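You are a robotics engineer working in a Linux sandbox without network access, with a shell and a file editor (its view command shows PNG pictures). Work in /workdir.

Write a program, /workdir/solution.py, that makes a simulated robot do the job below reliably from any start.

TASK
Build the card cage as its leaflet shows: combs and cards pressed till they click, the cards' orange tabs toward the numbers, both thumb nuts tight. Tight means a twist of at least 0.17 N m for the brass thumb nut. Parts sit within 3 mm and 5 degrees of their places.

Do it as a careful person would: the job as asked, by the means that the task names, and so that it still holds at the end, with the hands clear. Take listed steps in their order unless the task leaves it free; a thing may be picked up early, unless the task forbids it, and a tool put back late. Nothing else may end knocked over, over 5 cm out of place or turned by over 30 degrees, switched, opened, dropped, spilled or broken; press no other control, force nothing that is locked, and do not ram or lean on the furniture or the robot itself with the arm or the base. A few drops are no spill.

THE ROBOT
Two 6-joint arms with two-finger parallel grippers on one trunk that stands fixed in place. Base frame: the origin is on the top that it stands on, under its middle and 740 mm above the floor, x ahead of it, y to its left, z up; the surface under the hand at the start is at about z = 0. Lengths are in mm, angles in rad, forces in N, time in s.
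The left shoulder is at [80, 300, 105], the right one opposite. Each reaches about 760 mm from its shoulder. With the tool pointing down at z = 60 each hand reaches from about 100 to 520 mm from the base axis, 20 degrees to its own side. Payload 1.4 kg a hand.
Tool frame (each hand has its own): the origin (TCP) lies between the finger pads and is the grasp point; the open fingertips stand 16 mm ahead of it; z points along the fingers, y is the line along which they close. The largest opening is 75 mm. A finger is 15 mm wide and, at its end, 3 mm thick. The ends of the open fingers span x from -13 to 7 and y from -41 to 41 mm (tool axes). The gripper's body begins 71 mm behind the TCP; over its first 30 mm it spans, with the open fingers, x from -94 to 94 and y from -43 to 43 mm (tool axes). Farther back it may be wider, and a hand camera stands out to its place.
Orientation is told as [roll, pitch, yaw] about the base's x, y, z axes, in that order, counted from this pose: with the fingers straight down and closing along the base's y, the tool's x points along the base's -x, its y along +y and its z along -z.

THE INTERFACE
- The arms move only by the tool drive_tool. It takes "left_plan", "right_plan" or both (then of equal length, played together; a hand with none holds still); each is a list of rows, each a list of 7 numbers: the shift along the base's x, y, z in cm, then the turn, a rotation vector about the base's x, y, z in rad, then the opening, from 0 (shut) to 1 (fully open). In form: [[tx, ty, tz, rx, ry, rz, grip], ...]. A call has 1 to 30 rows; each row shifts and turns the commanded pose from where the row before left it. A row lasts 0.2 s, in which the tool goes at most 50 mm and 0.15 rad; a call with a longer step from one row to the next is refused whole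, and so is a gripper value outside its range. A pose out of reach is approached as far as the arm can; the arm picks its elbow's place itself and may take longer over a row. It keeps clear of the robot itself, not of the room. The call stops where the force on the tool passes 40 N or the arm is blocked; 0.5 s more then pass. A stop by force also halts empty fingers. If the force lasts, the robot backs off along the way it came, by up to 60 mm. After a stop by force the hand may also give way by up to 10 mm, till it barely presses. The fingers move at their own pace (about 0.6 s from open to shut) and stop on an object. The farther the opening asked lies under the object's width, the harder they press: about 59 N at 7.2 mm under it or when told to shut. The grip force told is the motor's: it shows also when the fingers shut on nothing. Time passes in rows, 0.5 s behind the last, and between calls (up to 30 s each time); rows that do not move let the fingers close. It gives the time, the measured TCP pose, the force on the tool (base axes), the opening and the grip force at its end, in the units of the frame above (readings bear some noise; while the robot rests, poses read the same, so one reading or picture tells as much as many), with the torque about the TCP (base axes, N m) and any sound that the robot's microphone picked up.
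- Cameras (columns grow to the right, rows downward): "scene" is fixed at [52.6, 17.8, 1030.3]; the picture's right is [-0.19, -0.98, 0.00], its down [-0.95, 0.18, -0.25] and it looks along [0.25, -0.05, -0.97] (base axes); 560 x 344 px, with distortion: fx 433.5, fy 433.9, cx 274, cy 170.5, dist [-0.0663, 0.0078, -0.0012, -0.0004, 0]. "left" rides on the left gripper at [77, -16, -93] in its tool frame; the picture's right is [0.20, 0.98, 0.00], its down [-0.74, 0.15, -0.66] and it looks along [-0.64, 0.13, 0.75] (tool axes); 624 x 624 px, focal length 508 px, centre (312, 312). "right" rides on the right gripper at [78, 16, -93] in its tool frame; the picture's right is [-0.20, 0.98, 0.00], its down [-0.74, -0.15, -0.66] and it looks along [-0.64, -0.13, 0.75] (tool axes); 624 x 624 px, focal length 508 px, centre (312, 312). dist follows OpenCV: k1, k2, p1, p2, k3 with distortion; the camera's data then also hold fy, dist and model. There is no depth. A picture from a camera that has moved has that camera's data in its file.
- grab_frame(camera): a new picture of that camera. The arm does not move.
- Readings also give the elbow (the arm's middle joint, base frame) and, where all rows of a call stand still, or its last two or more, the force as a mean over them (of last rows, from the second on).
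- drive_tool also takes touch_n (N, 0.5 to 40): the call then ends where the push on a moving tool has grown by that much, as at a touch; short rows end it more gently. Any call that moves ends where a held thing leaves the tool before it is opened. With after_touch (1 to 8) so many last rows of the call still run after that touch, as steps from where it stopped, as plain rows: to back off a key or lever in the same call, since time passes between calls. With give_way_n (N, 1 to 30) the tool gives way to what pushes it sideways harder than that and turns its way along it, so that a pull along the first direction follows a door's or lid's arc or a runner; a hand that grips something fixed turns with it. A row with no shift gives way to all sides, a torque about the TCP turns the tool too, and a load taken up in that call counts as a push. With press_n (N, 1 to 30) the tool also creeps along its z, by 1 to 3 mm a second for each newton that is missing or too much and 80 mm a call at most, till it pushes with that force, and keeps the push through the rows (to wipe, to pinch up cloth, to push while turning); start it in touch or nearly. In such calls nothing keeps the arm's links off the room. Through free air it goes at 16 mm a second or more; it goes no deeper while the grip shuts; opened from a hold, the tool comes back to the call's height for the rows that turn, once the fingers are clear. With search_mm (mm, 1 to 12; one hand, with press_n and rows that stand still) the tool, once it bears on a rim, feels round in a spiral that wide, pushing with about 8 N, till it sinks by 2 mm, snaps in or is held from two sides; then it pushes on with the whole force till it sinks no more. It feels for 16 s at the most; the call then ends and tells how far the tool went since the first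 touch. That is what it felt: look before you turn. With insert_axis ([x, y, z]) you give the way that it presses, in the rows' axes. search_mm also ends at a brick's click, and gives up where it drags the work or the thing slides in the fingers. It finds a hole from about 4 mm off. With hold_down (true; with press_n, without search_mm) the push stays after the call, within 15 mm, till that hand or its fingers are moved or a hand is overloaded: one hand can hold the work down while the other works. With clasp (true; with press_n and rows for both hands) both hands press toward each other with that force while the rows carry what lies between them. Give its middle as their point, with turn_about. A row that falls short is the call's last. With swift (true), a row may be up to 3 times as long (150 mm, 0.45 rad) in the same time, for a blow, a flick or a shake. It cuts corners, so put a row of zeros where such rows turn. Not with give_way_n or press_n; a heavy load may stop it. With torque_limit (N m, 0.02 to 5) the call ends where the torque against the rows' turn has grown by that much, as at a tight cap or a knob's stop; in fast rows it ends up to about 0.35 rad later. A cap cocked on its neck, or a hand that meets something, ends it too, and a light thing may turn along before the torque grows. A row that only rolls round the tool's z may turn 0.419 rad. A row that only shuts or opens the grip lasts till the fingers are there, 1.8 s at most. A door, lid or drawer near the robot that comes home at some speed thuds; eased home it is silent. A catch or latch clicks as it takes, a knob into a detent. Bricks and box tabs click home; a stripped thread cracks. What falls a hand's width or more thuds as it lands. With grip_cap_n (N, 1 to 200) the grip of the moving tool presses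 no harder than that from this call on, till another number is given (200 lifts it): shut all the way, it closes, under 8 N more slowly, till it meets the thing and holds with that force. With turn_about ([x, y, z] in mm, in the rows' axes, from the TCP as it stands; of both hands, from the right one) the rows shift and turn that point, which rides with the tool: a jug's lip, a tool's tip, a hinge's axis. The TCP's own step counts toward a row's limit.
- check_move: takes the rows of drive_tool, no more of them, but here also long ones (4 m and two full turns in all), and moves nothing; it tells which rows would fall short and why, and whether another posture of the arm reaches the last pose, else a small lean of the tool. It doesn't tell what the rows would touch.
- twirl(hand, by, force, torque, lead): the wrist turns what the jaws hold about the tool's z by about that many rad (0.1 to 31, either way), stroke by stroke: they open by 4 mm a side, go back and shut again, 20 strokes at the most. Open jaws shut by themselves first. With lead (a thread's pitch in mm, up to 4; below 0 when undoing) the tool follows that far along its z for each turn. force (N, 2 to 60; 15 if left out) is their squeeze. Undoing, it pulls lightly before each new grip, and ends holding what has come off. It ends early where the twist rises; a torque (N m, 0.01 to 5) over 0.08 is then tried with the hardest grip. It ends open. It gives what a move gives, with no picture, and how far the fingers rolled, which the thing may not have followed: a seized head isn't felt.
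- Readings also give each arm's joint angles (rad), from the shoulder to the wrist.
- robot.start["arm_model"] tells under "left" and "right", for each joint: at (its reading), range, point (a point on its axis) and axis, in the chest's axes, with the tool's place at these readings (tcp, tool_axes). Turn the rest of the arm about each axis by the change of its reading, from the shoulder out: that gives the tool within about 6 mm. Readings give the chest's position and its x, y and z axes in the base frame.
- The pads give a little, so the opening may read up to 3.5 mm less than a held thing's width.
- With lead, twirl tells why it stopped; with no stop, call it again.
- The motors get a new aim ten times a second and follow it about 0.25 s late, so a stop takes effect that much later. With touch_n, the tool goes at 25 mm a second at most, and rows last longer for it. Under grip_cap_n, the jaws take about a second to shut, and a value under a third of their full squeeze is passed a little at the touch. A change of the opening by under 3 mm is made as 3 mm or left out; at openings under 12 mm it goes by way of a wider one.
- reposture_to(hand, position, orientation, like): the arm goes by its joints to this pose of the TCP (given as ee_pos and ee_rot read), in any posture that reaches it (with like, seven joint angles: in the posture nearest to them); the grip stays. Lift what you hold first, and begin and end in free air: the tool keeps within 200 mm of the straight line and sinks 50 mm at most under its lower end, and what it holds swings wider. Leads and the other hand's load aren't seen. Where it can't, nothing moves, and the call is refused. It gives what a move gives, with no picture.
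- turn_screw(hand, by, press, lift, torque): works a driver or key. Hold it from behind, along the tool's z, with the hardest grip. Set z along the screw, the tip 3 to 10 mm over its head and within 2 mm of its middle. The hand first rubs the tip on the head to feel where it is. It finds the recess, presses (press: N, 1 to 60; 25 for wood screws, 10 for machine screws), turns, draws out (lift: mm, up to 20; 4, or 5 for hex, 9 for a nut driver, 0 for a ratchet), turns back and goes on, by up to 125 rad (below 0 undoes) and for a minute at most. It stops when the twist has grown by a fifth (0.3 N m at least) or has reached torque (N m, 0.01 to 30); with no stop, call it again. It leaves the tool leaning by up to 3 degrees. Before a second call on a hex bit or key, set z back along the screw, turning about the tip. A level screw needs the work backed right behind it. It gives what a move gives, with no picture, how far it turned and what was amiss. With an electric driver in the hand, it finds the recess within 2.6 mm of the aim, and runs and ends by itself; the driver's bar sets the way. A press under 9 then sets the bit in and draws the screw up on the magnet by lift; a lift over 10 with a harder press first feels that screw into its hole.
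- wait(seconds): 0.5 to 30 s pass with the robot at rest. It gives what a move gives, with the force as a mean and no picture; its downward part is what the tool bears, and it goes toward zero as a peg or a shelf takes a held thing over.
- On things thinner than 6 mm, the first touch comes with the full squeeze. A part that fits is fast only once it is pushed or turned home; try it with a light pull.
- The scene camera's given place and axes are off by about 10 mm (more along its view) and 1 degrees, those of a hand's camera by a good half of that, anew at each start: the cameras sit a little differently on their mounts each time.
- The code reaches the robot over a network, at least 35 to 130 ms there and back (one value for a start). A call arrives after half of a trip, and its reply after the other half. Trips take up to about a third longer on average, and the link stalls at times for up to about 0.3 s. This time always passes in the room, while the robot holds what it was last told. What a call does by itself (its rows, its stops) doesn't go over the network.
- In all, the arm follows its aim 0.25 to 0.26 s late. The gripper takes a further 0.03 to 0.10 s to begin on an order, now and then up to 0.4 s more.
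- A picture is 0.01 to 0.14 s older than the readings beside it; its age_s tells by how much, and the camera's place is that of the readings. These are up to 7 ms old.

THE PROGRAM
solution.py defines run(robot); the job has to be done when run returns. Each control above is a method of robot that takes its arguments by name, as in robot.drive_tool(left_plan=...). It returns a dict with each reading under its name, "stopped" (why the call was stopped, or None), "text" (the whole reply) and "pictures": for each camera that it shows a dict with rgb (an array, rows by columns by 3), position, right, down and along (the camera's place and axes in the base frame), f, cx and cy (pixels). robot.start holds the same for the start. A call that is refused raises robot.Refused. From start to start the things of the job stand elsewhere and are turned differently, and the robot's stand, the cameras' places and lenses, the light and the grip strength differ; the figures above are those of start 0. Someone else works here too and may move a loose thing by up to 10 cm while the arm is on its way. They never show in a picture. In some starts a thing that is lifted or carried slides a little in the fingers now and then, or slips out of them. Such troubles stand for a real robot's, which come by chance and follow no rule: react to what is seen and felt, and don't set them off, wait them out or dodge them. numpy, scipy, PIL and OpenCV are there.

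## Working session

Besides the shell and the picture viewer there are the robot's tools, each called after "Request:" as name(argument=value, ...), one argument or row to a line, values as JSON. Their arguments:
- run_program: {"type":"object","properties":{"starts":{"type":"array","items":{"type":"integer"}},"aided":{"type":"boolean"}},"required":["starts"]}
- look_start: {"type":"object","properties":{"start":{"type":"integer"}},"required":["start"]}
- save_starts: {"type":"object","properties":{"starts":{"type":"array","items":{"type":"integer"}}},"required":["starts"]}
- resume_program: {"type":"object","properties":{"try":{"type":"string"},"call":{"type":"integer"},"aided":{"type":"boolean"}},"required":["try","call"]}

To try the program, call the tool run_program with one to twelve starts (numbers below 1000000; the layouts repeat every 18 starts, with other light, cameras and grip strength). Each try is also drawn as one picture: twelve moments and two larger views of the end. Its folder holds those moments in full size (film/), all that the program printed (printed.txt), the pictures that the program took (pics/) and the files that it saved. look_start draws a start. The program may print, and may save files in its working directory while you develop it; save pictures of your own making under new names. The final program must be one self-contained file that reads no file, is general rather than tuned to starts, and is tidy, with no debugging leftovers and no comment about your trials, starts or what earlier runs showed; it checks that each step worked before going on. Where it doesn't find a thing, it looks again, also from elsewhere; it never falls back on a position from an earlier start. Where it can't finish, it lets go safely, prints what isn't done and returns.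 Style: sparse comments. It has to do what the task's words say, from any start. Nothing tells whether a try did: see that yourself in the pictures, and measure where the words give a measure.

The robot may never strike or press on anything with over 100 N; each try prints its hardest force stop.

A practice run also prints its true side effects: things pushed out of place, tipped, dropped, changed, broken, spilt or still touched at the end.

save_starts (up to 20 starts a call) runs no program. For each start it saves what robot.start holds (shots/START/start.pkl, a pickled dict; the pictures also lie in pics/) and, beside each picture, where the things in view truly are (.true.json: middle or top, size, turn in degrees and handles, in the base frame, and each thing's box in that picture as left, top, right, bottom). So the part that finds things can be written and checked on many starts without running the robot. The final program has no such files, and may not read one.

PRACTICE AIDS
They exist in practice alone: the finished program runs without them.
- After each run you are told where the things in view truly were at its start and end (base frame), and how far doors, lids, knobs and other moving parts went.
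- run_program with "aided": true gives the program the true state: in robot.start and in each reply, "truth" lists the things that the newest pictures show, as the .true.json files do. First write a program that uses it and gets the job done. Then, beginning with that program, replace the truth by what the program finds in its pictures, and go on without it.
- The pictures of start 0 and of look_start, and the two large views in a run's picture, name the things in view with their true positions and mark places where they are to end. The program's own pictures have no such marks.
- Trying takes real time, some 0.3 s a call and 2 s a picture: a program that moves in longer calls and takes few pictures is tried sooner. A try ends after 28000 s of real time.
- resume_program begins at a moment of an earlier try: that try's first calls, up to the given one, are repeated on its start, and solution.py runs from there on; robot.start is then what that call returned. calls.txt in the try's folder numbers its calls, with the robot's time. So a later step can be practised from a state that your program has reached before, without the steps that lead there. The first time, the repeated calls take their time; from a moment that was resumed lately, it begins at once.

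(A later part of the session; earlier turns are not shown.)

```bash
cd /workdir; sed -n '478,800p' runs/029_start0/dev.txt | sed 's/stopped in row \([0-9]*\).*asked;[^]]*\]/touch \1/' | grep -v "^> reach_for\|^< reach_for\|^> fit" | cut -c1-150
```

```text
real time 727 cpu 88
> take [563] t=730 real=729 pillar [ 318. -270.   38.] r 0.3 G[-4  0 49] z[ 0.5  0.  -0.9] sp24
  pic 186 [568] right pillar 100/102 [-0.3  1.   0.3  0.1 -0.  -0.1] cage 
  pic 187 [571] right pillar 92/96 [ 0.   0.1 -0.1 -0.   0.  -0.2] cage 
      truth spacer pillar [303.0, -270.0, 38.0] -90.0 0
      truth spacer pillar [303.0, -325.0, 38.0] -90.0 0
  pic 188 [577] right pillar 49/49 [-0.1  0.5 -0.   0.4 -0.3  0. ] cage 
< take widths [13.5, 14.2] [ 318.  -269.5   76.5]
      truth spacer pillar [303.0, -270.0, 77.0] -90.0 0
      truth spacer pillar [303.0, -325.0, 38.0] -90.0 0
> insert [577] t=752 real=745 right 
  pic 189 [580] left pillar 45/46 [-0.3  0.6 -0.8 -0.2  1.4  0.2] cage err [  1.4   2.1 100.2   0.5   1.2  -0.2]
  pic 190 [581] right pillar 39/49 [-0.2 -0.8  0.1 -0.7 -0.1 -0.1] cage err [  1.4   0.5 100.4  -0.3   1.1  -0.3]
  pic 191 [586] left pillar 43/43 [-0.6  0.6 -0.7  0.1 -0.4  0.1] cage err [-0.9 -0.6 89.7 -0.1 -0.5  0.3]
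  pic 192 [587] right pillar 43/48 [ 0.   0.1  0.3  0.2  0.1 -0. ] cage err [-0.9 -1.8 89.3  0.  -0.5  0.2]
  pic 193 [591] left pillar 43/44 [-0.5  0.4 -0.5  0.  -0.2  0.1] cage err [-0.8  0.4 89.8  0.1  0.1  0.1]
  pic 194 [592] right pillar 42/48 [-0.  -0.1  0.2  0.2  0.1 -0.1] cage err [-0.8  0.1 90.1  0.2  0.1  0.1]
> enter [592] t=768 real=765  
  pic 195 [594] left pillar 41/42 [-0.6  0.4 -0.6 -0.   0.   0.1] cage err [-0.7  0.7 55.  -0.3  0.4  0. ]
  pic 196 [595] right pillar 40/48 [0.1 0.1 0.1 0.  0.  0. ] cage err [-0.7 -0.5 54.9 -0.3  0.5  0.1]
  pic 197 [597] left pillar 40/40 [-0.2  0.1  0.1  0.  -0.   0.1] cage err [-0.4  0.5 23.9  0.1 -0.1  0.1]
  pic 198 [598] right pillar 45/47 [ 0.1  0.1  0.  -0.  -0.   0. ] cage err [-0.2 -0.5 23.5 -0.1 -0.1  0.1]
   [599] right drive_tool ["touch 11 [-0.8 -1.5 -1.2]
  pic 199 [600] left pillar 30/35 [-0.6  0.1 -0.3 -0.   0.1  0. ] cage err [-0.2  0.9 -0.2  0.2 -0.4  0.1]
  pic 200 [601] right pillar 27/40 [ 0.  -0.   0.3 -0.   0.   0. ] cage err [ 0.2 -0.3  0.2  0.1 -0.4  0.1]
< enter widths [13.5, 14.2] [429.5  15.6  45.9]
      truth spacer pillar [418.0, 14.0, 46.0] -74.0 1
    push 7 F [0.5 1.5 9. ] T [0.03 0.08 0.01] [-0.  -0.9 -1.   0.1 -0.3  0.1]
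    push 3 F [0.4 0.4 0.7] T [-0.02 -0.02  0.02] [ 0.1  0.4  0.3  0.2 -0.2  0.1]
  pic 201 [607] left pillar 85/90 [-0.6  0.8  0.8 -0.1  0.4  0. ] cage err [-0.4  1.1  0.9  0.1  0.1  0.2]
  pic 202 [608] right pillar 58/86 [ 0.8 -1.4 -0.9  0.1  0.1 -0. ] cage err [ 0.2 -0.2  0.   0.1  0.2  0.2]
< insert widths [13.5, 27.2] [429.9  15.7  45.8]
      truth spacer pillar [418.0, 14.0, 46.0] -74.0 0
CHECKPOINT 9 call 608 time 786.2
real time 788 cpu 93
> take [608] t=786 real=789 pillar [ 316. -327.   38.] r 0.3 G[-4  0 49] z[ 0.5  0.  -0.9] sp24
  pic 203 [612] right pillar 98/102 [ 1.9  1.9  1.2 -0.2 -0.1 -0.2] cage 
  pic 204 [616] right pillar 92/97 [-0.4 -0.   0.1 -0.  -0.  -0.3] cage 
      truth spacer pillar [303.0, -324.0, 38.0] -90.0 0
  pic 205 [622] right pillar 42/42 [ 1.  -0.1 -0.4 -0.3 -0.6  0. ] cage 
< take widths [13.5, 14.2] [ 318.3 -324.7   78. ]
      truth spacer pillar [303.0, -325.0, 77.0] -90.0 0
> insert [622] t=807 real=803 right 
  pic 206 [625] left pillar 42/42 [-0.4 -0.3  1.1 -0.3  0.8 -0. ] cage err [  0.6  -2.6 100.2  -0.7   0.9  -0.1]
  pic 207 [626] right pillar 49/50 [ 0.1  0.4 -1.  -0.  -0.1  0.1] cage err [  0.2  -2.3 100.5  -0.8   0.8   0.1]
  pic 208 [631] left pillar 41/41 [-0.1  0.1  0.1  0.1 -0.5 -0.1] cage err [ 0.2  0.5 90.3  0.2 -0.7 -0. ]
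  pic 209 [632] right pillar 48/48 [-0.2  0.  -0.  -0.   0.  -0. ] cage err [-0.2  0.3 90.2  0.1 -0.7 -0. ]
> enter [632] t=820 real=819  
  pic 210 [634] left pillar 37/38 [ 0.7  0.2  0.5  0.  -0.1 -0.1] cage err [ 0.8  0.4 61.3 -0.  -0.  -0.3]
  pic 211 [635] right pillar 45/48 [-0.   0.  -0.1  0.1 -0.2 -0. ] cage err [ 0.6  0.4 61.5  0.1 -0.1 -0.2]
  pic 212 [637] left pillar 26/33 [ 0.4 -0.8  0.8 -0.1 -0.   0.1] cage err [ 0.6  0.5 29.   0.  -0.2  0.2]
  pic 213 [638] right pillar 45/48 [ 0.1  0.1 -0.2  0.1 -0.   0. ] cage err [ 0.3  0.3 29.   0.1 -0.2  0.2]
   [639] right drive_tool ["touch 13 [ 0.6 -0.3  3.5]
  pic 214 [640] left pillar None cage err [-0.1  0.1 -0.4 -0.1  0.3  0.1]
  pic 215 [641] right pillar 24/42 [-0.1  0.  -0.1 -0.1  0.   0. ] cage err [-0.4  0.1  0.  -0.1  0.3  0.1]
< enter widths [13.5, 14.2] [ 432.2 -231.8   45.8]
      truth spacer pillar [418.0, -234.0, 46.0] -73.0 1
    push 7 F [-2.4 -0.7  7.2] T [ 0.06 -0.06  0.  ] [-0.3  0.3 -0.5 -0.1  0.4  0.1]
    push 3 F [ 0.8 -0.1  4.3] T [-0.03 -0.02 -0.01] [-0.3  0.5 -0.1 -0.1  0.3  0.2]
  pic 216 [647] left pillar 53/64 [ 0.6 -0.6  0.4  0.1 -0.3  0. ] cage err [ 0.3 -0.2  0.3  0.   0.   0.2]
  pic 217 [648] right pillar 69/91 [-0.3  0.4 -0.3 -0.  -0.   0. ] cage err [ 0.1  0.2  0.1  0.  -0.   0.2]
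< insert widths [13.5, 27.2] [ 432.4 -231.8   45.8]
      truth spacer pillar [418.0, -234.0, 46.0] -73.0 0
CHECKPOINT 10 call 648 time 837.5
real time 839 cpu 96
> take [648] t=838 real=839 bar [ 230. -105.   10.] r 0.4 G[  0 -19  19] z[ 0.   0.3 -0.9] sp24
  pic 218 [652] right bar 155/164 [ 1.5  6.4  0.2 -0.1 -2.6 -0. ] cage 
  pic 219 [658] right bar 152/161 [ 0.9  7.  -2.7  0.3  3.1 -0. ] cage 
      truth locking bar [219.0, -104.0, 13.0] -90.0 0
  pic 220 [666] right bar 88/91 [ 0.8  0.4  2.6 -0.1 -0.5  0.2] cage 
< take widths [13.5, 19.5] [232.8 -93.2  46.6]
      truth locking bar [218.0, -103.0, 51.0] -90.0 0
> insert [666] t=861 real=854 right 
  pic 221 [669] left bar 93/140 [ 0.6  2.9  2.9 -1.1  2.4 -0.7] cage err [-3.   2.8 38.6 -1.1  2.  -1. ]
  pic 222 [670] right bar 66/81 [-1.2  0.1 -0.4  0.1  0.4  0.3]  err [-2.6  3.2 38.8 -1.1  2.5 -0.8]
< insert TROUBLE the bar has slid in the fingers
< insert widths [13.5, 19.5] [ 428.6 -104.7  122.8]
      truth locking bar [414.0, -119.0, 125.0] -90.0 2
< fit TROUBLE the bar has slid in the fingers
> recover [670] t=867 real=861
PRINT trying again: the bar has slid in the fingers
> hand_over [670] t=867 real=861 bar [ 429. -105.  123.]  l 0.0 G[  0  39 -10] z[0.  0.2 1. ] sp20
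  pic 223 [673] right bar 56/57 [ 0.   0.3 -0.1  0.  -0.1 -0.1]  
  pic 224 [676] left bar 21/26 [ 0.3  0.  -0.7  0.  -0.2 -0. ]  
  pic 225 [681] left bar 39/39 [ 0.7 -0.3 -1.5  0.1 -0.2  0. ]  
      truth locking bar [291.0, -64.0, 265.0] 176.0 82
  pic 226 [690] left bar 17/19 [ 0.2  0.3 -0.4  0.2 -0.1  0.1]  
< hand_over widths [19.0, 40.2] [318.3 -63.6 270.9]
      truth locking bar [291.0, -64.0, 264.0] 176.0 82
> hand_over [690] t=896 real=887 bar [318. -64. 271.]  r 1.0 G[  0 -19  19] z[ 0.   0.3 -0.9] sp20
  pic 227 [692] left bar 24/25 [-1.4 -0.2 -0.8  1.5 -0.1 -2.5]  
  pic 228 [695] right bar 101/112 [-8.4 -0.2 -3.4 -1.4  0.5  3.1]  
  pic 229 [699] right bar 110/130 [ 1.2  0.   3.3 -0.3 -0.2 -0.4]  
      truth locking bar [220.0, -21.0, 261.0] 180.0 83
  pic 230 [710] right bar 66/70 [ 0.6  3.9 -0.6 -0.2 -0.2 -0.5]  
< hand_over widths [40.0, 19.0] [244.5 -19.6 266.8]
      truth locking bar [220.0, -21.0, 261.0] 180.0 83
> insert [710] t=919 real=908 right 
  pic 231 [713] left bar 127/148 [  0.4 -10.8   2.   -1.1   0.6  -0.3] cage err [ 0.2 -9.3 35.2 -1.   1.  -0.2]
  pic 232 [714] right bar 64/70 [-0.6  0.  -0.4  0.1  0.1 -0. ]  err [ 0.9 -9.3 35.  -0.9  1.1 -0.1]
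  pic 233 [719] left bar 140/161 [ 0.6 -1.5  0.6  0.   0.  -0. ] cage err [ 2.  -0.6 23.9  0.1 -0.6 -0.1]
  pic 234 [720] right bar 59/65 [ 0.  -0.1 -0.2 -0.1 -0.   0. ]  err [ 3.  -0.7 23.9  0.  -0.6 -0.1]
  pic 235 [725] left bar 145/160 [ 0.1  0.1  0.  -0.   0.  -0. ] cage err [-0.4  0.1 21.6  0.1  0.   0.1]
  pic 236 [726] right bar 62/78 [ 0.  -0.  -0.1 -0.  -0.   0. ]  err [ 0.6 -0.1 21.3  0.  -0.  -0. ]
> enter [726] t=935 real=927  
  pic 237 [728] left bar 136/162 [ 0.6 -0.6  0.6 -0.1 -0.2  0.1] cage err [-0.1 -0.1 -0.8  0.  -0.4  0. ]
  pic 238 [729] right bar 58/70 [ 0.   0.2  0.1  0.2 -0.  -0. ]  err [ 0.6 -0.  -0.7  0.  -0.4  0.1]
< enter widths [40.0, 19.0] [ 431.5 -108.    83.3]
      truth locking bar [418.0, -110.0, 85.0] -90.0 1
    push 7 F [-1.  -0.6  3.3] T [ 0.03  0.   -0.01] [-0.2  0.1 -1.3  0.  -0.4 -0. ]
    push 3 F [-1.7 -1.3  1.8] T [0.06 0.   0.02] [-0.5  0.6 -1.2  0.  -0.3  0. ]
  pic 239 [735] left bar 146/181 [ 0.7 -0.9  0.3  0.1  0.2  0. ] cage err [ 0.2 -0.2 -0.9  0.1 -0.1  0.1]
  pic 240 [736] right bar 109/120 [ 1.3  0.3  0.3 -0.1 -0.2 -0.3]  err [ 0.6 -0.3 -1.2 -0.1 -0.3 -0.1]
< insert widths [40.0, 32.0] [ 431.5 -108.3   82.8]
      truth locking bar [418.0, -110.0, 84.0] -90.0 0
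CHECKPOINT 11 call 736 time 945.1
real time 939 cpu 102
> take [736] t=945 real=941 nut [148. -61.   7.] l 0.3 G[-1  5 20] z[ 0.1 -0.3 -0.9] sp24
  pic 241 [740] left nut 42/58 [ 0.6 -5.8  0.3  0.2  0.   0.2]  
  pic 242 [746] left nut 41/58 [-1.2 -0.3  0.4 -0.  -0.1  0.3]  
      truth brass thumb nut [136.0, -64.0, 7.0] 86.0 0
  pic 243 [752] left nut 20/35 [ 2.5 -4.2 -1.3  7.5  1.7  0.3]  
< take widths [23.2, 32.0] [149.1 -72.   43.4]
      truth brass thumb nut [136.0, -63.0, 44.0] 86.0 0
> insert [752] t=966 real=957 left 
  pic 244 [755] right nut None cage err [-0.9  1.4 24.7 -0.2  0.2  0. ]
  pic 245 [756] left nut 27/36 [ 4.7 -1.3 -2.5 -0.9 -0.5  0.6] cage err [ 3.3 -1.  23.3 -1.1 -0.3  0.6]
  pic 246 [759] right nut None cage err [ 0.2 -0.4 13.1 -0.  -0.   0.1]
  pic 247 [760] left nut 22/35 [ 0.2 -0.1 -0.2 -0.3 -0.5  0.1] cage err [ 0.7 -0.6 13.8 -0.2 -0.6  0.2]
> enter [760] t=977 real=973  
   [761] left drive_tool ["touch 7 [-0.7  0.3  0.4]
  pic 248 [762] right nut None cage err [ 2.2  0.9  2.3 -0.3 -0.6  0.1]
  pic 249 [763] left nut 25/36 [ 0.2 -0.  -0.1 -0.2 -0.2  0.1] cage err [ 1.2 -0.9  2.9 -0.5 -0.8  0.2]
< enter widths [23.2, 32.0] [430.7  15.2  97.5]
      truth brass thumb nut [408.0, 17.0, 103.0] 130.0 7
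    push 7 F [-1.8  1.5  8.5] T [-0.08 -0.14 -0.01] [ 0.8 -0.2  0.8 -0.1 -0.2 -0.1]
    push 3 F [-0.7 -0.2  3.4] T [-0.07 -0.05  0.03] [ 0.8 -0.4  1.7 -0.1 -0.2 -0.1]
  pic 250 [769] right nut None cage err [ 0.8 -0.4  1.7 -0.1 -0.2 -0.1]
  pic 251 [770] left nut None cage err [ 0.8 -0.4  1.7 -0.1 -0.2 -0.1]
> lose [770] t=987 real=985 nut [430.  16.  96.]
< lose TROUBLE the nut is not where it was
< insert TROUBLE the nut is not where it was
< fit TROUBLE the nut is not where it was
> recover [770] t=987 real=985
PRINT trying again: the nut is not where it was
> seek [770] t=987 real=985 nut [430.  16.  96.]
  pic 252 [773] right cage 115/122 [-0.4  1.4  1.5  0.1  0.  -0. ]  
  pic 253 [775] right cage 72/75 [ 0.   0.1 -0.2 -0.   0.1  0.1]  
  pic 254 [778] left cage 67/79 [-1.6  0.5 -1.4  0.1  0.  -0.1]  
  pic 255 [780] left cage 79/114 [-0.6  1.9 -2.1  0.2  0.1  0. ]  
  pic 256 [782] left cage 100/142 [ 0.9  2.2 -3.3  0.3 -0.1  0.2]  
    refine NUT [278.  10.   6.] tilt 0 share 0.68
> take [782] t=1007 real=1001 nut [278.  10.   6.] l 0.3 G[-4  4 20] z[ 0.2 -0.2 -0.9] sp24
  pic 257 [785] left nut 39/58 [ 1.1 -1.7 -1.5 -0.  -0.  -0.1] cage 
  pic 258 [788] left nut 38/58 [-0.6  0.3  0.5 -0.  -0.  -0.1] cage 
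      truth brass thumb nut [267.0, 9.0, 7.0] 57.0 180
  pic 259 [798] left nut None cage 
  pic 260 [799] left nut 24/37 [ 3.8 -1.8 -5.1  7.8  5.7  0.4] cage 
< take widths [23.0, 32.0] [284.2   4.7  37.8]
      truth brass thumb nut [268.0, 9.0, 44.0] 57.0 180
> insert [799] t=1025 real=1017 left 
  pic 261 [802] right nut 15/17 [-5.8  3.7  5.3 -3.6 -6.8  0.2] cage err [-8.7  5.6 29.3 -3.8 -6.7 -0. ]
  pic 262 [803] left nut 19/38 [-0.3  0.9 -2.1  5.8  8.1  0.5] cage err [-9.9  5.6 29.5  1.9  1.4  0.3]
  pic 263 [808] right nut None cage err [ 0.5 -0.6 13.8 -0.1 -0.  -0.2]
  pic 264 [809] left nut 20/37 [-0.2 -0.  -0.3  0.6  0.5 -0. ]  err [-0.2 -1.3 14.2  0.5  0.4 -0.2]
  pic 265 [813] right nut None cage err [ 0.4 -0.1 13.   0.  -0.1 -0.1]
  pic 266 [814] left nut 20/37 [-0.  -0.2 -0.   0.4  0.4 -0. ]  err [ 0.4 -1.2 13.7  0.4  0.3 -0.1]
> enter [814] t=1040 real=1037  
   [815] left drive_tool ["touch 4 [-1.4  1.1 -1.5]
  pic 267 [816] right nut None cage err [-0.4  0.3 10.4  0.1  0.  -0. ]
  pic 268 [817] left nut 19/37 [-0.2 -0.  -0.   0.2  0.1 -0. ] cage err [-0.9 -0.5 11.5  0.3  0.   0. ]
< enter widths [23.0, 32.0] [428.7  15.5 106.1]
      truth brass thumb nut [416.0, 12.0, 108.0] 74.0 167
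  pic 269 [823] right nut None cage err [-0.2  0.  13.2  0.1  0.   0. ]
  pic 270 [824] left nut 21/37 [ 0.1 -0.1  0.   0.2  0.1 -0. ]  err [-0.4 -0.7 13.7  0.4  0.1 -0. ]
> enter [824] t=1046 real=1046  
   [825] left drive_tool ["touch 5 [-1.5  0.6 -0.6]
  pic 271 [826] right nut None cage err [-1.1  1.9 10.2  0.2 -0.1  0.1]
  pic 272 [827] left nut 20/37 [-0.3  0.   0.   0.   0.1 -0. ] cage err [-2.2  0.3 11.1  0.2 -0.   0. ]
< enter widths [23.0, 32.0] [427.4  16.3 105.7]
      truth brass thumb nut [415.0, 13.0, 108.0] 74.0 166
> enter [828] t=1048 real=1050  
   [829] left drive_tool ["touch 6 [-2.2  1.6 -1. ]
  pic 273 [830] right nut None cage err [-1.2  0.7 10.4  0.2  0.   0.1]
  pic 274 [831] left nut 19/37 [-0.1  0.   0.1  0.1  0.1 -0. ] cage err [-1.9  0.  11.3  0.4  0.1 -0. ]
< enter widths [23.0, 32.0] [427.6  16.  105.9]
      truth brass thumb nut [416.0, 13.0, 108.0] 74.0 166
  pic 275 [835] right nut 12/19 [-0.7  0.6  0.6  0.1  0.1 -0. ] cage err [ 0.2  1.3 14.   0.3  0.4  0.1]
  pic 276 [836] left nut 21/38 [ 0.  0. -0.  0.  0. -0.]  err [ 0.2  0.6 14.7  0.3  0.4  0.1]
> enter [836] t=1053 real=1058  
   [837] left drive_tool ["touch 4 [-1.5  1.5 -1.3]
  pic 277 [838] right nut None cage err [-0.8  1.8 11.4  0.2  0.3  0.1]
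  pic 278 [839] left nut None  err [-0.8  1.3 11.9  0.3  0.3  0.1]
  pic 279 [840] right nut 14/18 [ 1.5 -0.8  0.6 -4.7 -8.3  0.5] cage err [ 0.7  0.5 12.8 -4.4 -8.   0.6]
  pic 280 [841] left nut 19/38 [-0.9  0.4 -1.   5.6  7.7 -0.6]  err [ 0.1  1.4 12.6  1.2 -0.3 -0.1]
< enter widths [23.0, 32.0] [429.6  17.3 107.2]
      truth brass thumb nut [417.0, 13.0, 109.0] 74.0 166
< insert TROUBLE the nut does not go in
< insert widths [23.0, 32.0] [430.5  16.5 110.9]
      truth brass thumb nut [418.0, 13.0, 113.0] 74.0 166
< fit TROUBLE the nut does not go in
> recover [842] t=1056 real=1065
PRINT trying again: the nut does not go in
> insert [842] t=1056 real=1065 left 
  pic 281 [846] right nut 18/22 [-0.1  0.1  2.1 -9.8 -2.4  0.7] cage err [-2.4  3.  24.9 -9.5 -1.9  0.8]
  pic 282 [847] left nut 24/35 [-0.9 -1.5 -0.2 -2.7  0.6 -0.2] cage err [ -4.6   1.1  25.6 -12.2  -1.3   0.7]
< insert TROUBLE the nut has slid in the fingers
< insert widths [23.0, 32.0] [424.8  18.4 120.1]
      truth brass thumb nut [413.0, 15.0, 120.0] 29.0 166
< fit TROUBLE the nut has slid in the fingers
> recover [847] t=1066 real=1078
PRINT trying again: the nut has slid in the fingers
> insert [847] t=1066 real=1078 left 
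  pic 283 [851] right nut None cage err [ 2.9 -2.7 24.2 -0.6 -0.4 -0.3]
  pic 284 [852] left nut 22/37 [ 1.3 -3.1 -4.6  9.4  2.5 -0.1] cage err [ 3.6 -5.7 21.1  8.8  1.9 -0.2]
  pic 285 [855] right nut None cage err [-0.1  0.  12.6  0.2  0.2 -0.1]
  pic 286 [856] left nut 23/36 [-0.  -0.2 -0.2 -0.2  0.4  0.1] cage err [-1.6 -0.7 13.1  0.   0.3  0. ]
  pic 287 [861] right nut None cage err [-0.1 -0.2 13.9 -0.2 -0.1  0.1]
  pic 288 [862] left nut 21/36 [ 0.2 -0.4 -0.3 -0.1 -0.1  0.1] cage err [-1.  -1.1 14.7 -0.2 -0.3  0.1]
  pic 289 [865] right nut None cage err [-0.3 -0.4 13.   0.   0.  -0.2]
  pic 290 [866] left nut 19/36 [ 0.2 -0.3 -0.1 -0.1 -0.2  0. ] cage err [-1.  -0.9 14.  -0.1 -0.3 -0. ]
> enter [866] t=1084 real=1102  
   [867] left drive_tool ["touch 6 [-2.2  1.  -1.5]
  pic 291 [868] right nut None cage err [-1.   0.3  7.6 -0.2  0.3 -0.1]
  pic 292 [869] left nut 19/36 [ 0.2 -0.3 -0.2 -0.2 -0.2  0. ] cage err [-2.1 -0.1  8.7 -0.4  0.  -0. ]
< enter widths [23.0, 32.0] [427.5  15.9 103.3]
      truth brass thumb nut [414.0, 19.0, 108.0] 29.0 169
  pic 293 [872] right nut None cage err [ 0.2 -0.4 13.1 -0.4  0.  -0.1]
  pic 294 [873] left nut 19/36 [ 0.1 -0.1  0.1 -0.1 -0.1  0. ] cage err [-0.8 -0.6 13.5 -0.5 -0.2 -0.1]
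> enter [873] t=1088 real=1110  
   [874] left drive_tool ["touch 6 [-1.   0.5  0. ]
  pic 295 [875] right nut None cage err [-1.1  1.2  6.5 -0.  -0.1 -0. ]
  pic 296 [876] left nut 20/36 [ 0.1 -0.2 -0.2 -0.1 -0.   0. ] cage err [-2.2  0.2  7.6 -0.2 -0.2  0. ]
< enter widths [23.0, 32.0] [427.4  16.2 102.2]
      truth brass thumb nut [414.0, 19.0, 107.0] 29.0 170
> enter [877] t=1091 real=1115  
   [878] left drive_tool ["touch 5 [-2.1  0.7 -1.4]
  pic 297 [879] right nut None cage err [-1.2  0.1  6.8 -0.   0.1 -0.1]
  pic 298 [880] left nut 20/36 [ 0.1 -0.2 -0.1 -0.2 -0.1  0. ] cage err [-1.7 -0.3  7.8 -0.2 -0.1  0. ]
< enter widths [23.0, 32.0] [427.8  15.8 102.4]
      truth brass thumb nut [414.0, 19.0, 108.0] 29.0 170
  pic 299 [884] right nut None cage err [-0.4  1.4 13.1  0.2  0.1  0. ]
  pic 300 [885] left nut 24/36 [ 0.1 -0.3 -0.2 -0.1 -0.1  0. ] cage err [-1.8  0.6 13.7  0.1 -0.1  0.1]
  pic 301 [890] right nut None cage err [-1.   1.6 12.8  0.2  0.2 -0.1]
  pic 302 [891] left nut 20/36 [ 0.1 -0.2 -0.1 -0.1 -0.1  0. ] cage err [-1.7  1.4 13.1  0.2  0.  -0. ]
  pic 303 [896] right nut None cage err [-0.1  2.2 13.2 -0.   0.1  0.1]
  pic 304 [897] left nut 25/36 [ 0.1 -0.2 -0.1 -0.1 -0.1  0. ] cage err [-1.5  0.9 13.9 -0.1 -0.1  0.1]
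  pic 305 [902] right nut None cage err [-1.3  2.9 12.6  0.1  0.3  0.1]
  pic 306 [903] left nut 19/36 [ 0.  -0.1  0.  -0.1 -0.1  0. ] cage err [-2.8  1.8 13.2 -0.1  0.1  0. ]
  pic 307 [908] right nut None cage err [ 0.3  1.9 13.6  0.2  0.2  0. ]
  pic 308 [909] left nut 23/36 [ 0.1 -0.1 -0.1 -0.1 -0.1  0. ] cage err [-0.5  1.7 14.5  0.1 -0.   0.1]
> enter [909] t=1108 real=1143  
   [910] left drive_tool ["touch 6 [-1.9  1.8  0.2]
  pic 309 [911] right nut None cage err [-0.8  3.   5.7  0.1  0.4  0.1]
  pic 310 [912] left nut 25/37 [ 0.1 -0.2 -0.1 -0.2 -0.1  0. ] cage err [-1.8  2.3  6.6 -0.1  0.2  0.2]
< enter widths [23.0, 32.0] [427.8  18.3 101.1]
      truth brass thumb nut [414.0, 23.0, 107.0] 29.0 170
    push 7 F [ 1.1  1.2 11.5] T [-0.12 -0.03  0.  ] [-1.3  3.9  3.7  0.1  0.3  0.2]
    push 3 F [ 1.6 -1.3  0.8] T [0.01 0.04 0.  ] [-0.3  5.5  5.5  0.   0.4  0.4]
   [915] left drive_tool ['heard: thud'] [ 0.8 -0.6 -0.1]
  pic 311 [918] right nut None cage err [-0.3  5.5  5.5  0.   0.4  0.4]
  pic 312 [919] left nut None cage err [-0.3  5.5  5.5  0.   0.4  0.4]
> lose [919] t=1118 real=1153 nut [429.  21. 100.]
< lose TROUBLE the nut is not where it was
< insert TROUBLE the nut is not where it was
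< fit TROUBLE the nut is not where it was
> recover [919] t=1118 real=1153
PRINT trying again: the nut is not where it was
> seek [919] t=1118 real=1153 nut [429.  21. 100.]
  pic 313 [922] right cage 153/214 [-0.6  1.2  0.6 -0.   0.1  0.2]  
  pic 314 [924] right cage 82/124 [ 1.4 -0.6  0.7 -0.  -0.1 -0.1]  
  pic 315 [927] left cage 51/52 [-1.6  0.5 -1.7  0.1  0.1 -0.1]  
  pic 316 [929] left cage 85/98 [-1.9 -0.5 -0.8  0.   0.  -0.2]  
  pic 317 [931] left cage None  
    refine NUT [418. 159.   6.] tilt 0 share 0.46
  pic 318 [933] left cage 131/181 [-0.2 -0.8  0.7  0.1 -0.  -0.1]  
  pic 319 [935] left cage 94/127 [-0.4  2.1 -2.2  0.2 -0.  -0. ]  
  pic 320 [937] left cage 98/124 [-0.6 -0.1  0.3 -0.   0.1 -0.3]  
  pic 321 [939] left cage 60/75 [ 1.   1.  -2.   0.1  0.   0.1]  
  pic 322 [942] right cage 197/236 [-1.4  0.8 -0.4  0.   0.1  0.1]  
    refine NUT [417. 158.   6.] tilt 0 share 0.48
> set_down [942] t=1163 real=1190 nut [417. 158.   6.] 
< set_down TROUBLE no place for the nut
< fit TROUBLE no place for the nut
> recover [942] t=1163 real=1193
PRINT trying again: no place for the nut
> set_down [944] t=1173 real=1200 nut [417. 158.   6.] 
< set_down TROUBLE no place for the nut
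< fit TROUBLE no place for the nut
> recover [944] t=1173 real=1203
PRINT trying again: no place for the nut
> set_down [946] t=1182 real=1209 nut [417. 158.   6.] 
< set_down TROUBLE no place for the nut
< fit TROUBLE no place for the nut
> recover [946] t=1182 real=1213
PRINT Stopped: no place for the nut. Not done: nut, nut.
real time 1218 cpu 137
```

```bash
cd /workdir; cat dev/pv.py; python3 dev/pv.py 029_start0 4 330 241:4 242:4 243:4 244:5 245:4 248:5 260:4 261:5 266:4 279:5 281:5 282:4
```

```text
"pv.py RUN cols size idx[:zoom].. : logged pictures with the outline of the part in work (green found / magenta not)"
exec(open('/workdir/dev/sv.py').read())
def scene(e):
    cage=CAGE
    for x in (PIN_X,-PIN_X)[:e.get('combs',0)]: cage=cage.joined(COMB,T(p=[x,0,0]))
    return [(cage if n=='CAGE' else shape_of(n),M,w) for n,M,w in e['things']]
def shot(e,zoom=0,all_=False):
    v=view_of(e); S=scene(e); sc=3 if zoom else 2
    im=cv2.resize(np.clip(v.rgb[:,:,::-1]*135,0,255).astype(np.uint8),None,fx=sc,fy=sc,interpolation=cv2.INTER_CUBIC); c=None
    for k,(s,M,w) in enumerate(S):
        if w or all_ and len(s.P):
            f=Fit(s,M,spread(.01,1e-4),[v],[(a,b) for j,(a,b,_) in enumerate(S) if j!=k],(3,))
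            if w: c=v.project(at(M,s.middle)); print(f.found,f.count,end='; ')
            if id(v) in f.trace:
                V,N,r,ww,P=f.trace[id(v)]
                for u,x in zip(V,ww): cv2.circle(im,tuple(np.rint((u+.5)*sc-.5).astype(int)),2,(0,255,0) if x>.5 else (255,0,255),-1)
    if zoom and c is not None: im=cv2.getRectSubPix(im,(zoom*sc,zoom*sc),tuple(np.clip(c,zoom/2,624-zoom/2)*sc))
    return np.ascontiguousarray(im[::-1,::-1])
if sys.argv[0].endswith('pv.py'):
    L=log(sys.argv[1]); A=[a.rstrip('a').split(':')+[0] for a in sys.argv[4:]]
    tile([shot(L[int(a[0])],int(a[1]),s.endswith('a')) for a,s in zip(A,sys.argv[4:])],int(sys.argv[2]),int(sys.argv[3]),labels=sys.argv[4:])
40 58; 40 58; 17 34; 0 33; 24 35; 1 43; 21 38; 15 18; 20 36; 14 18; 18 21; 24 35; 
```

View /workdir/tmp/a.png

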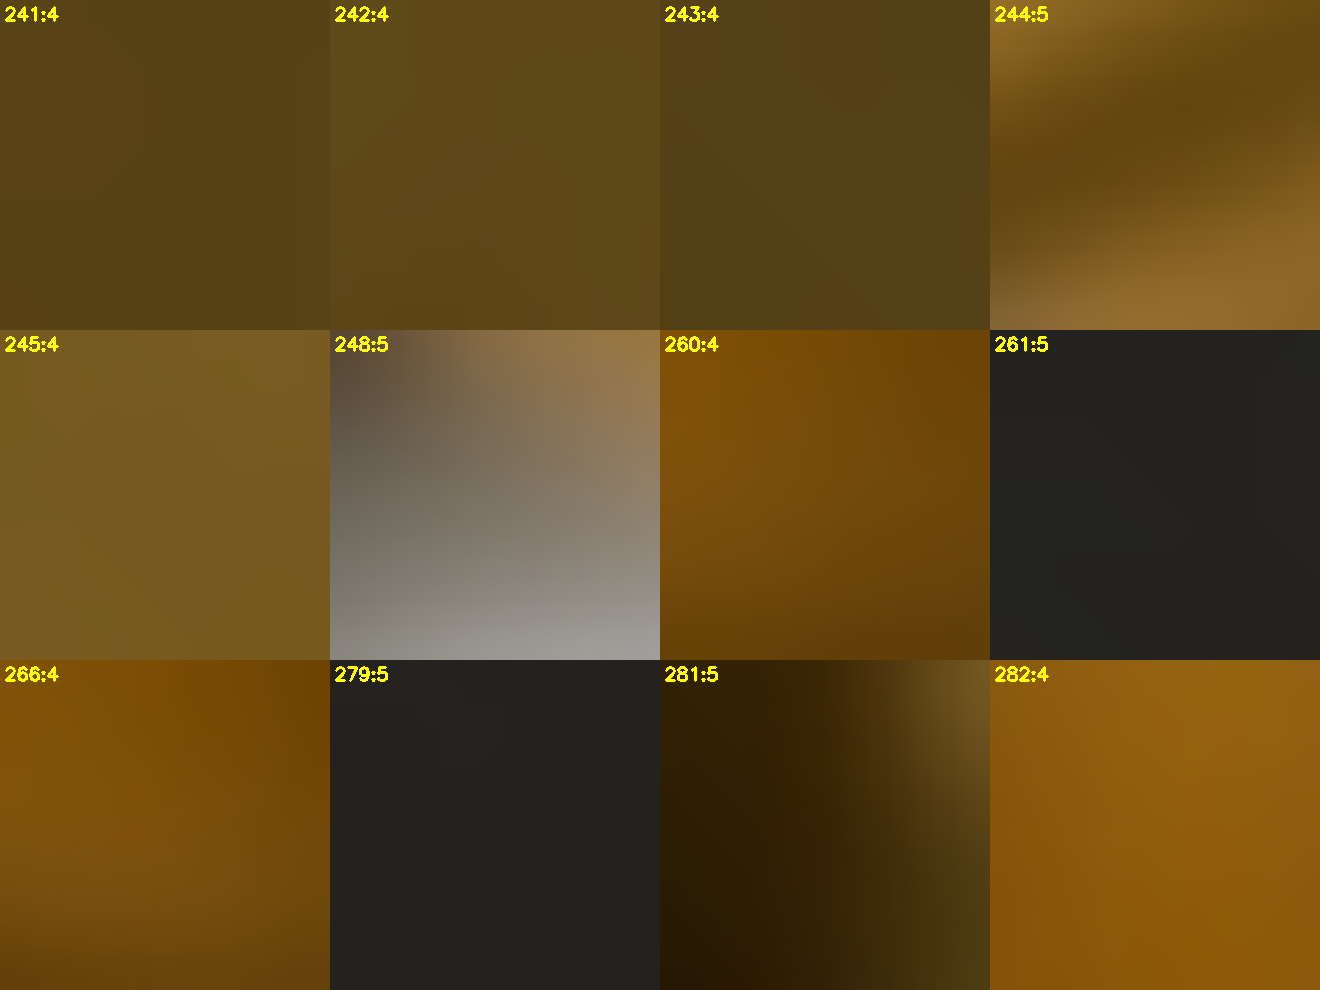

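```bash
cd /workdir; python3 dev/pv.py 029_start0 4 330 241:130 242:150 243:170 244:120 245:170 248:120 260:170 261:120 266:170 279:120 281:120 282:170
```

```text
40 58; 40 58; 17 34; 0 33; 24 35; 1 43; 21 38; 15 18; 20 36; 14 18; 18 21; 24 35; 
```

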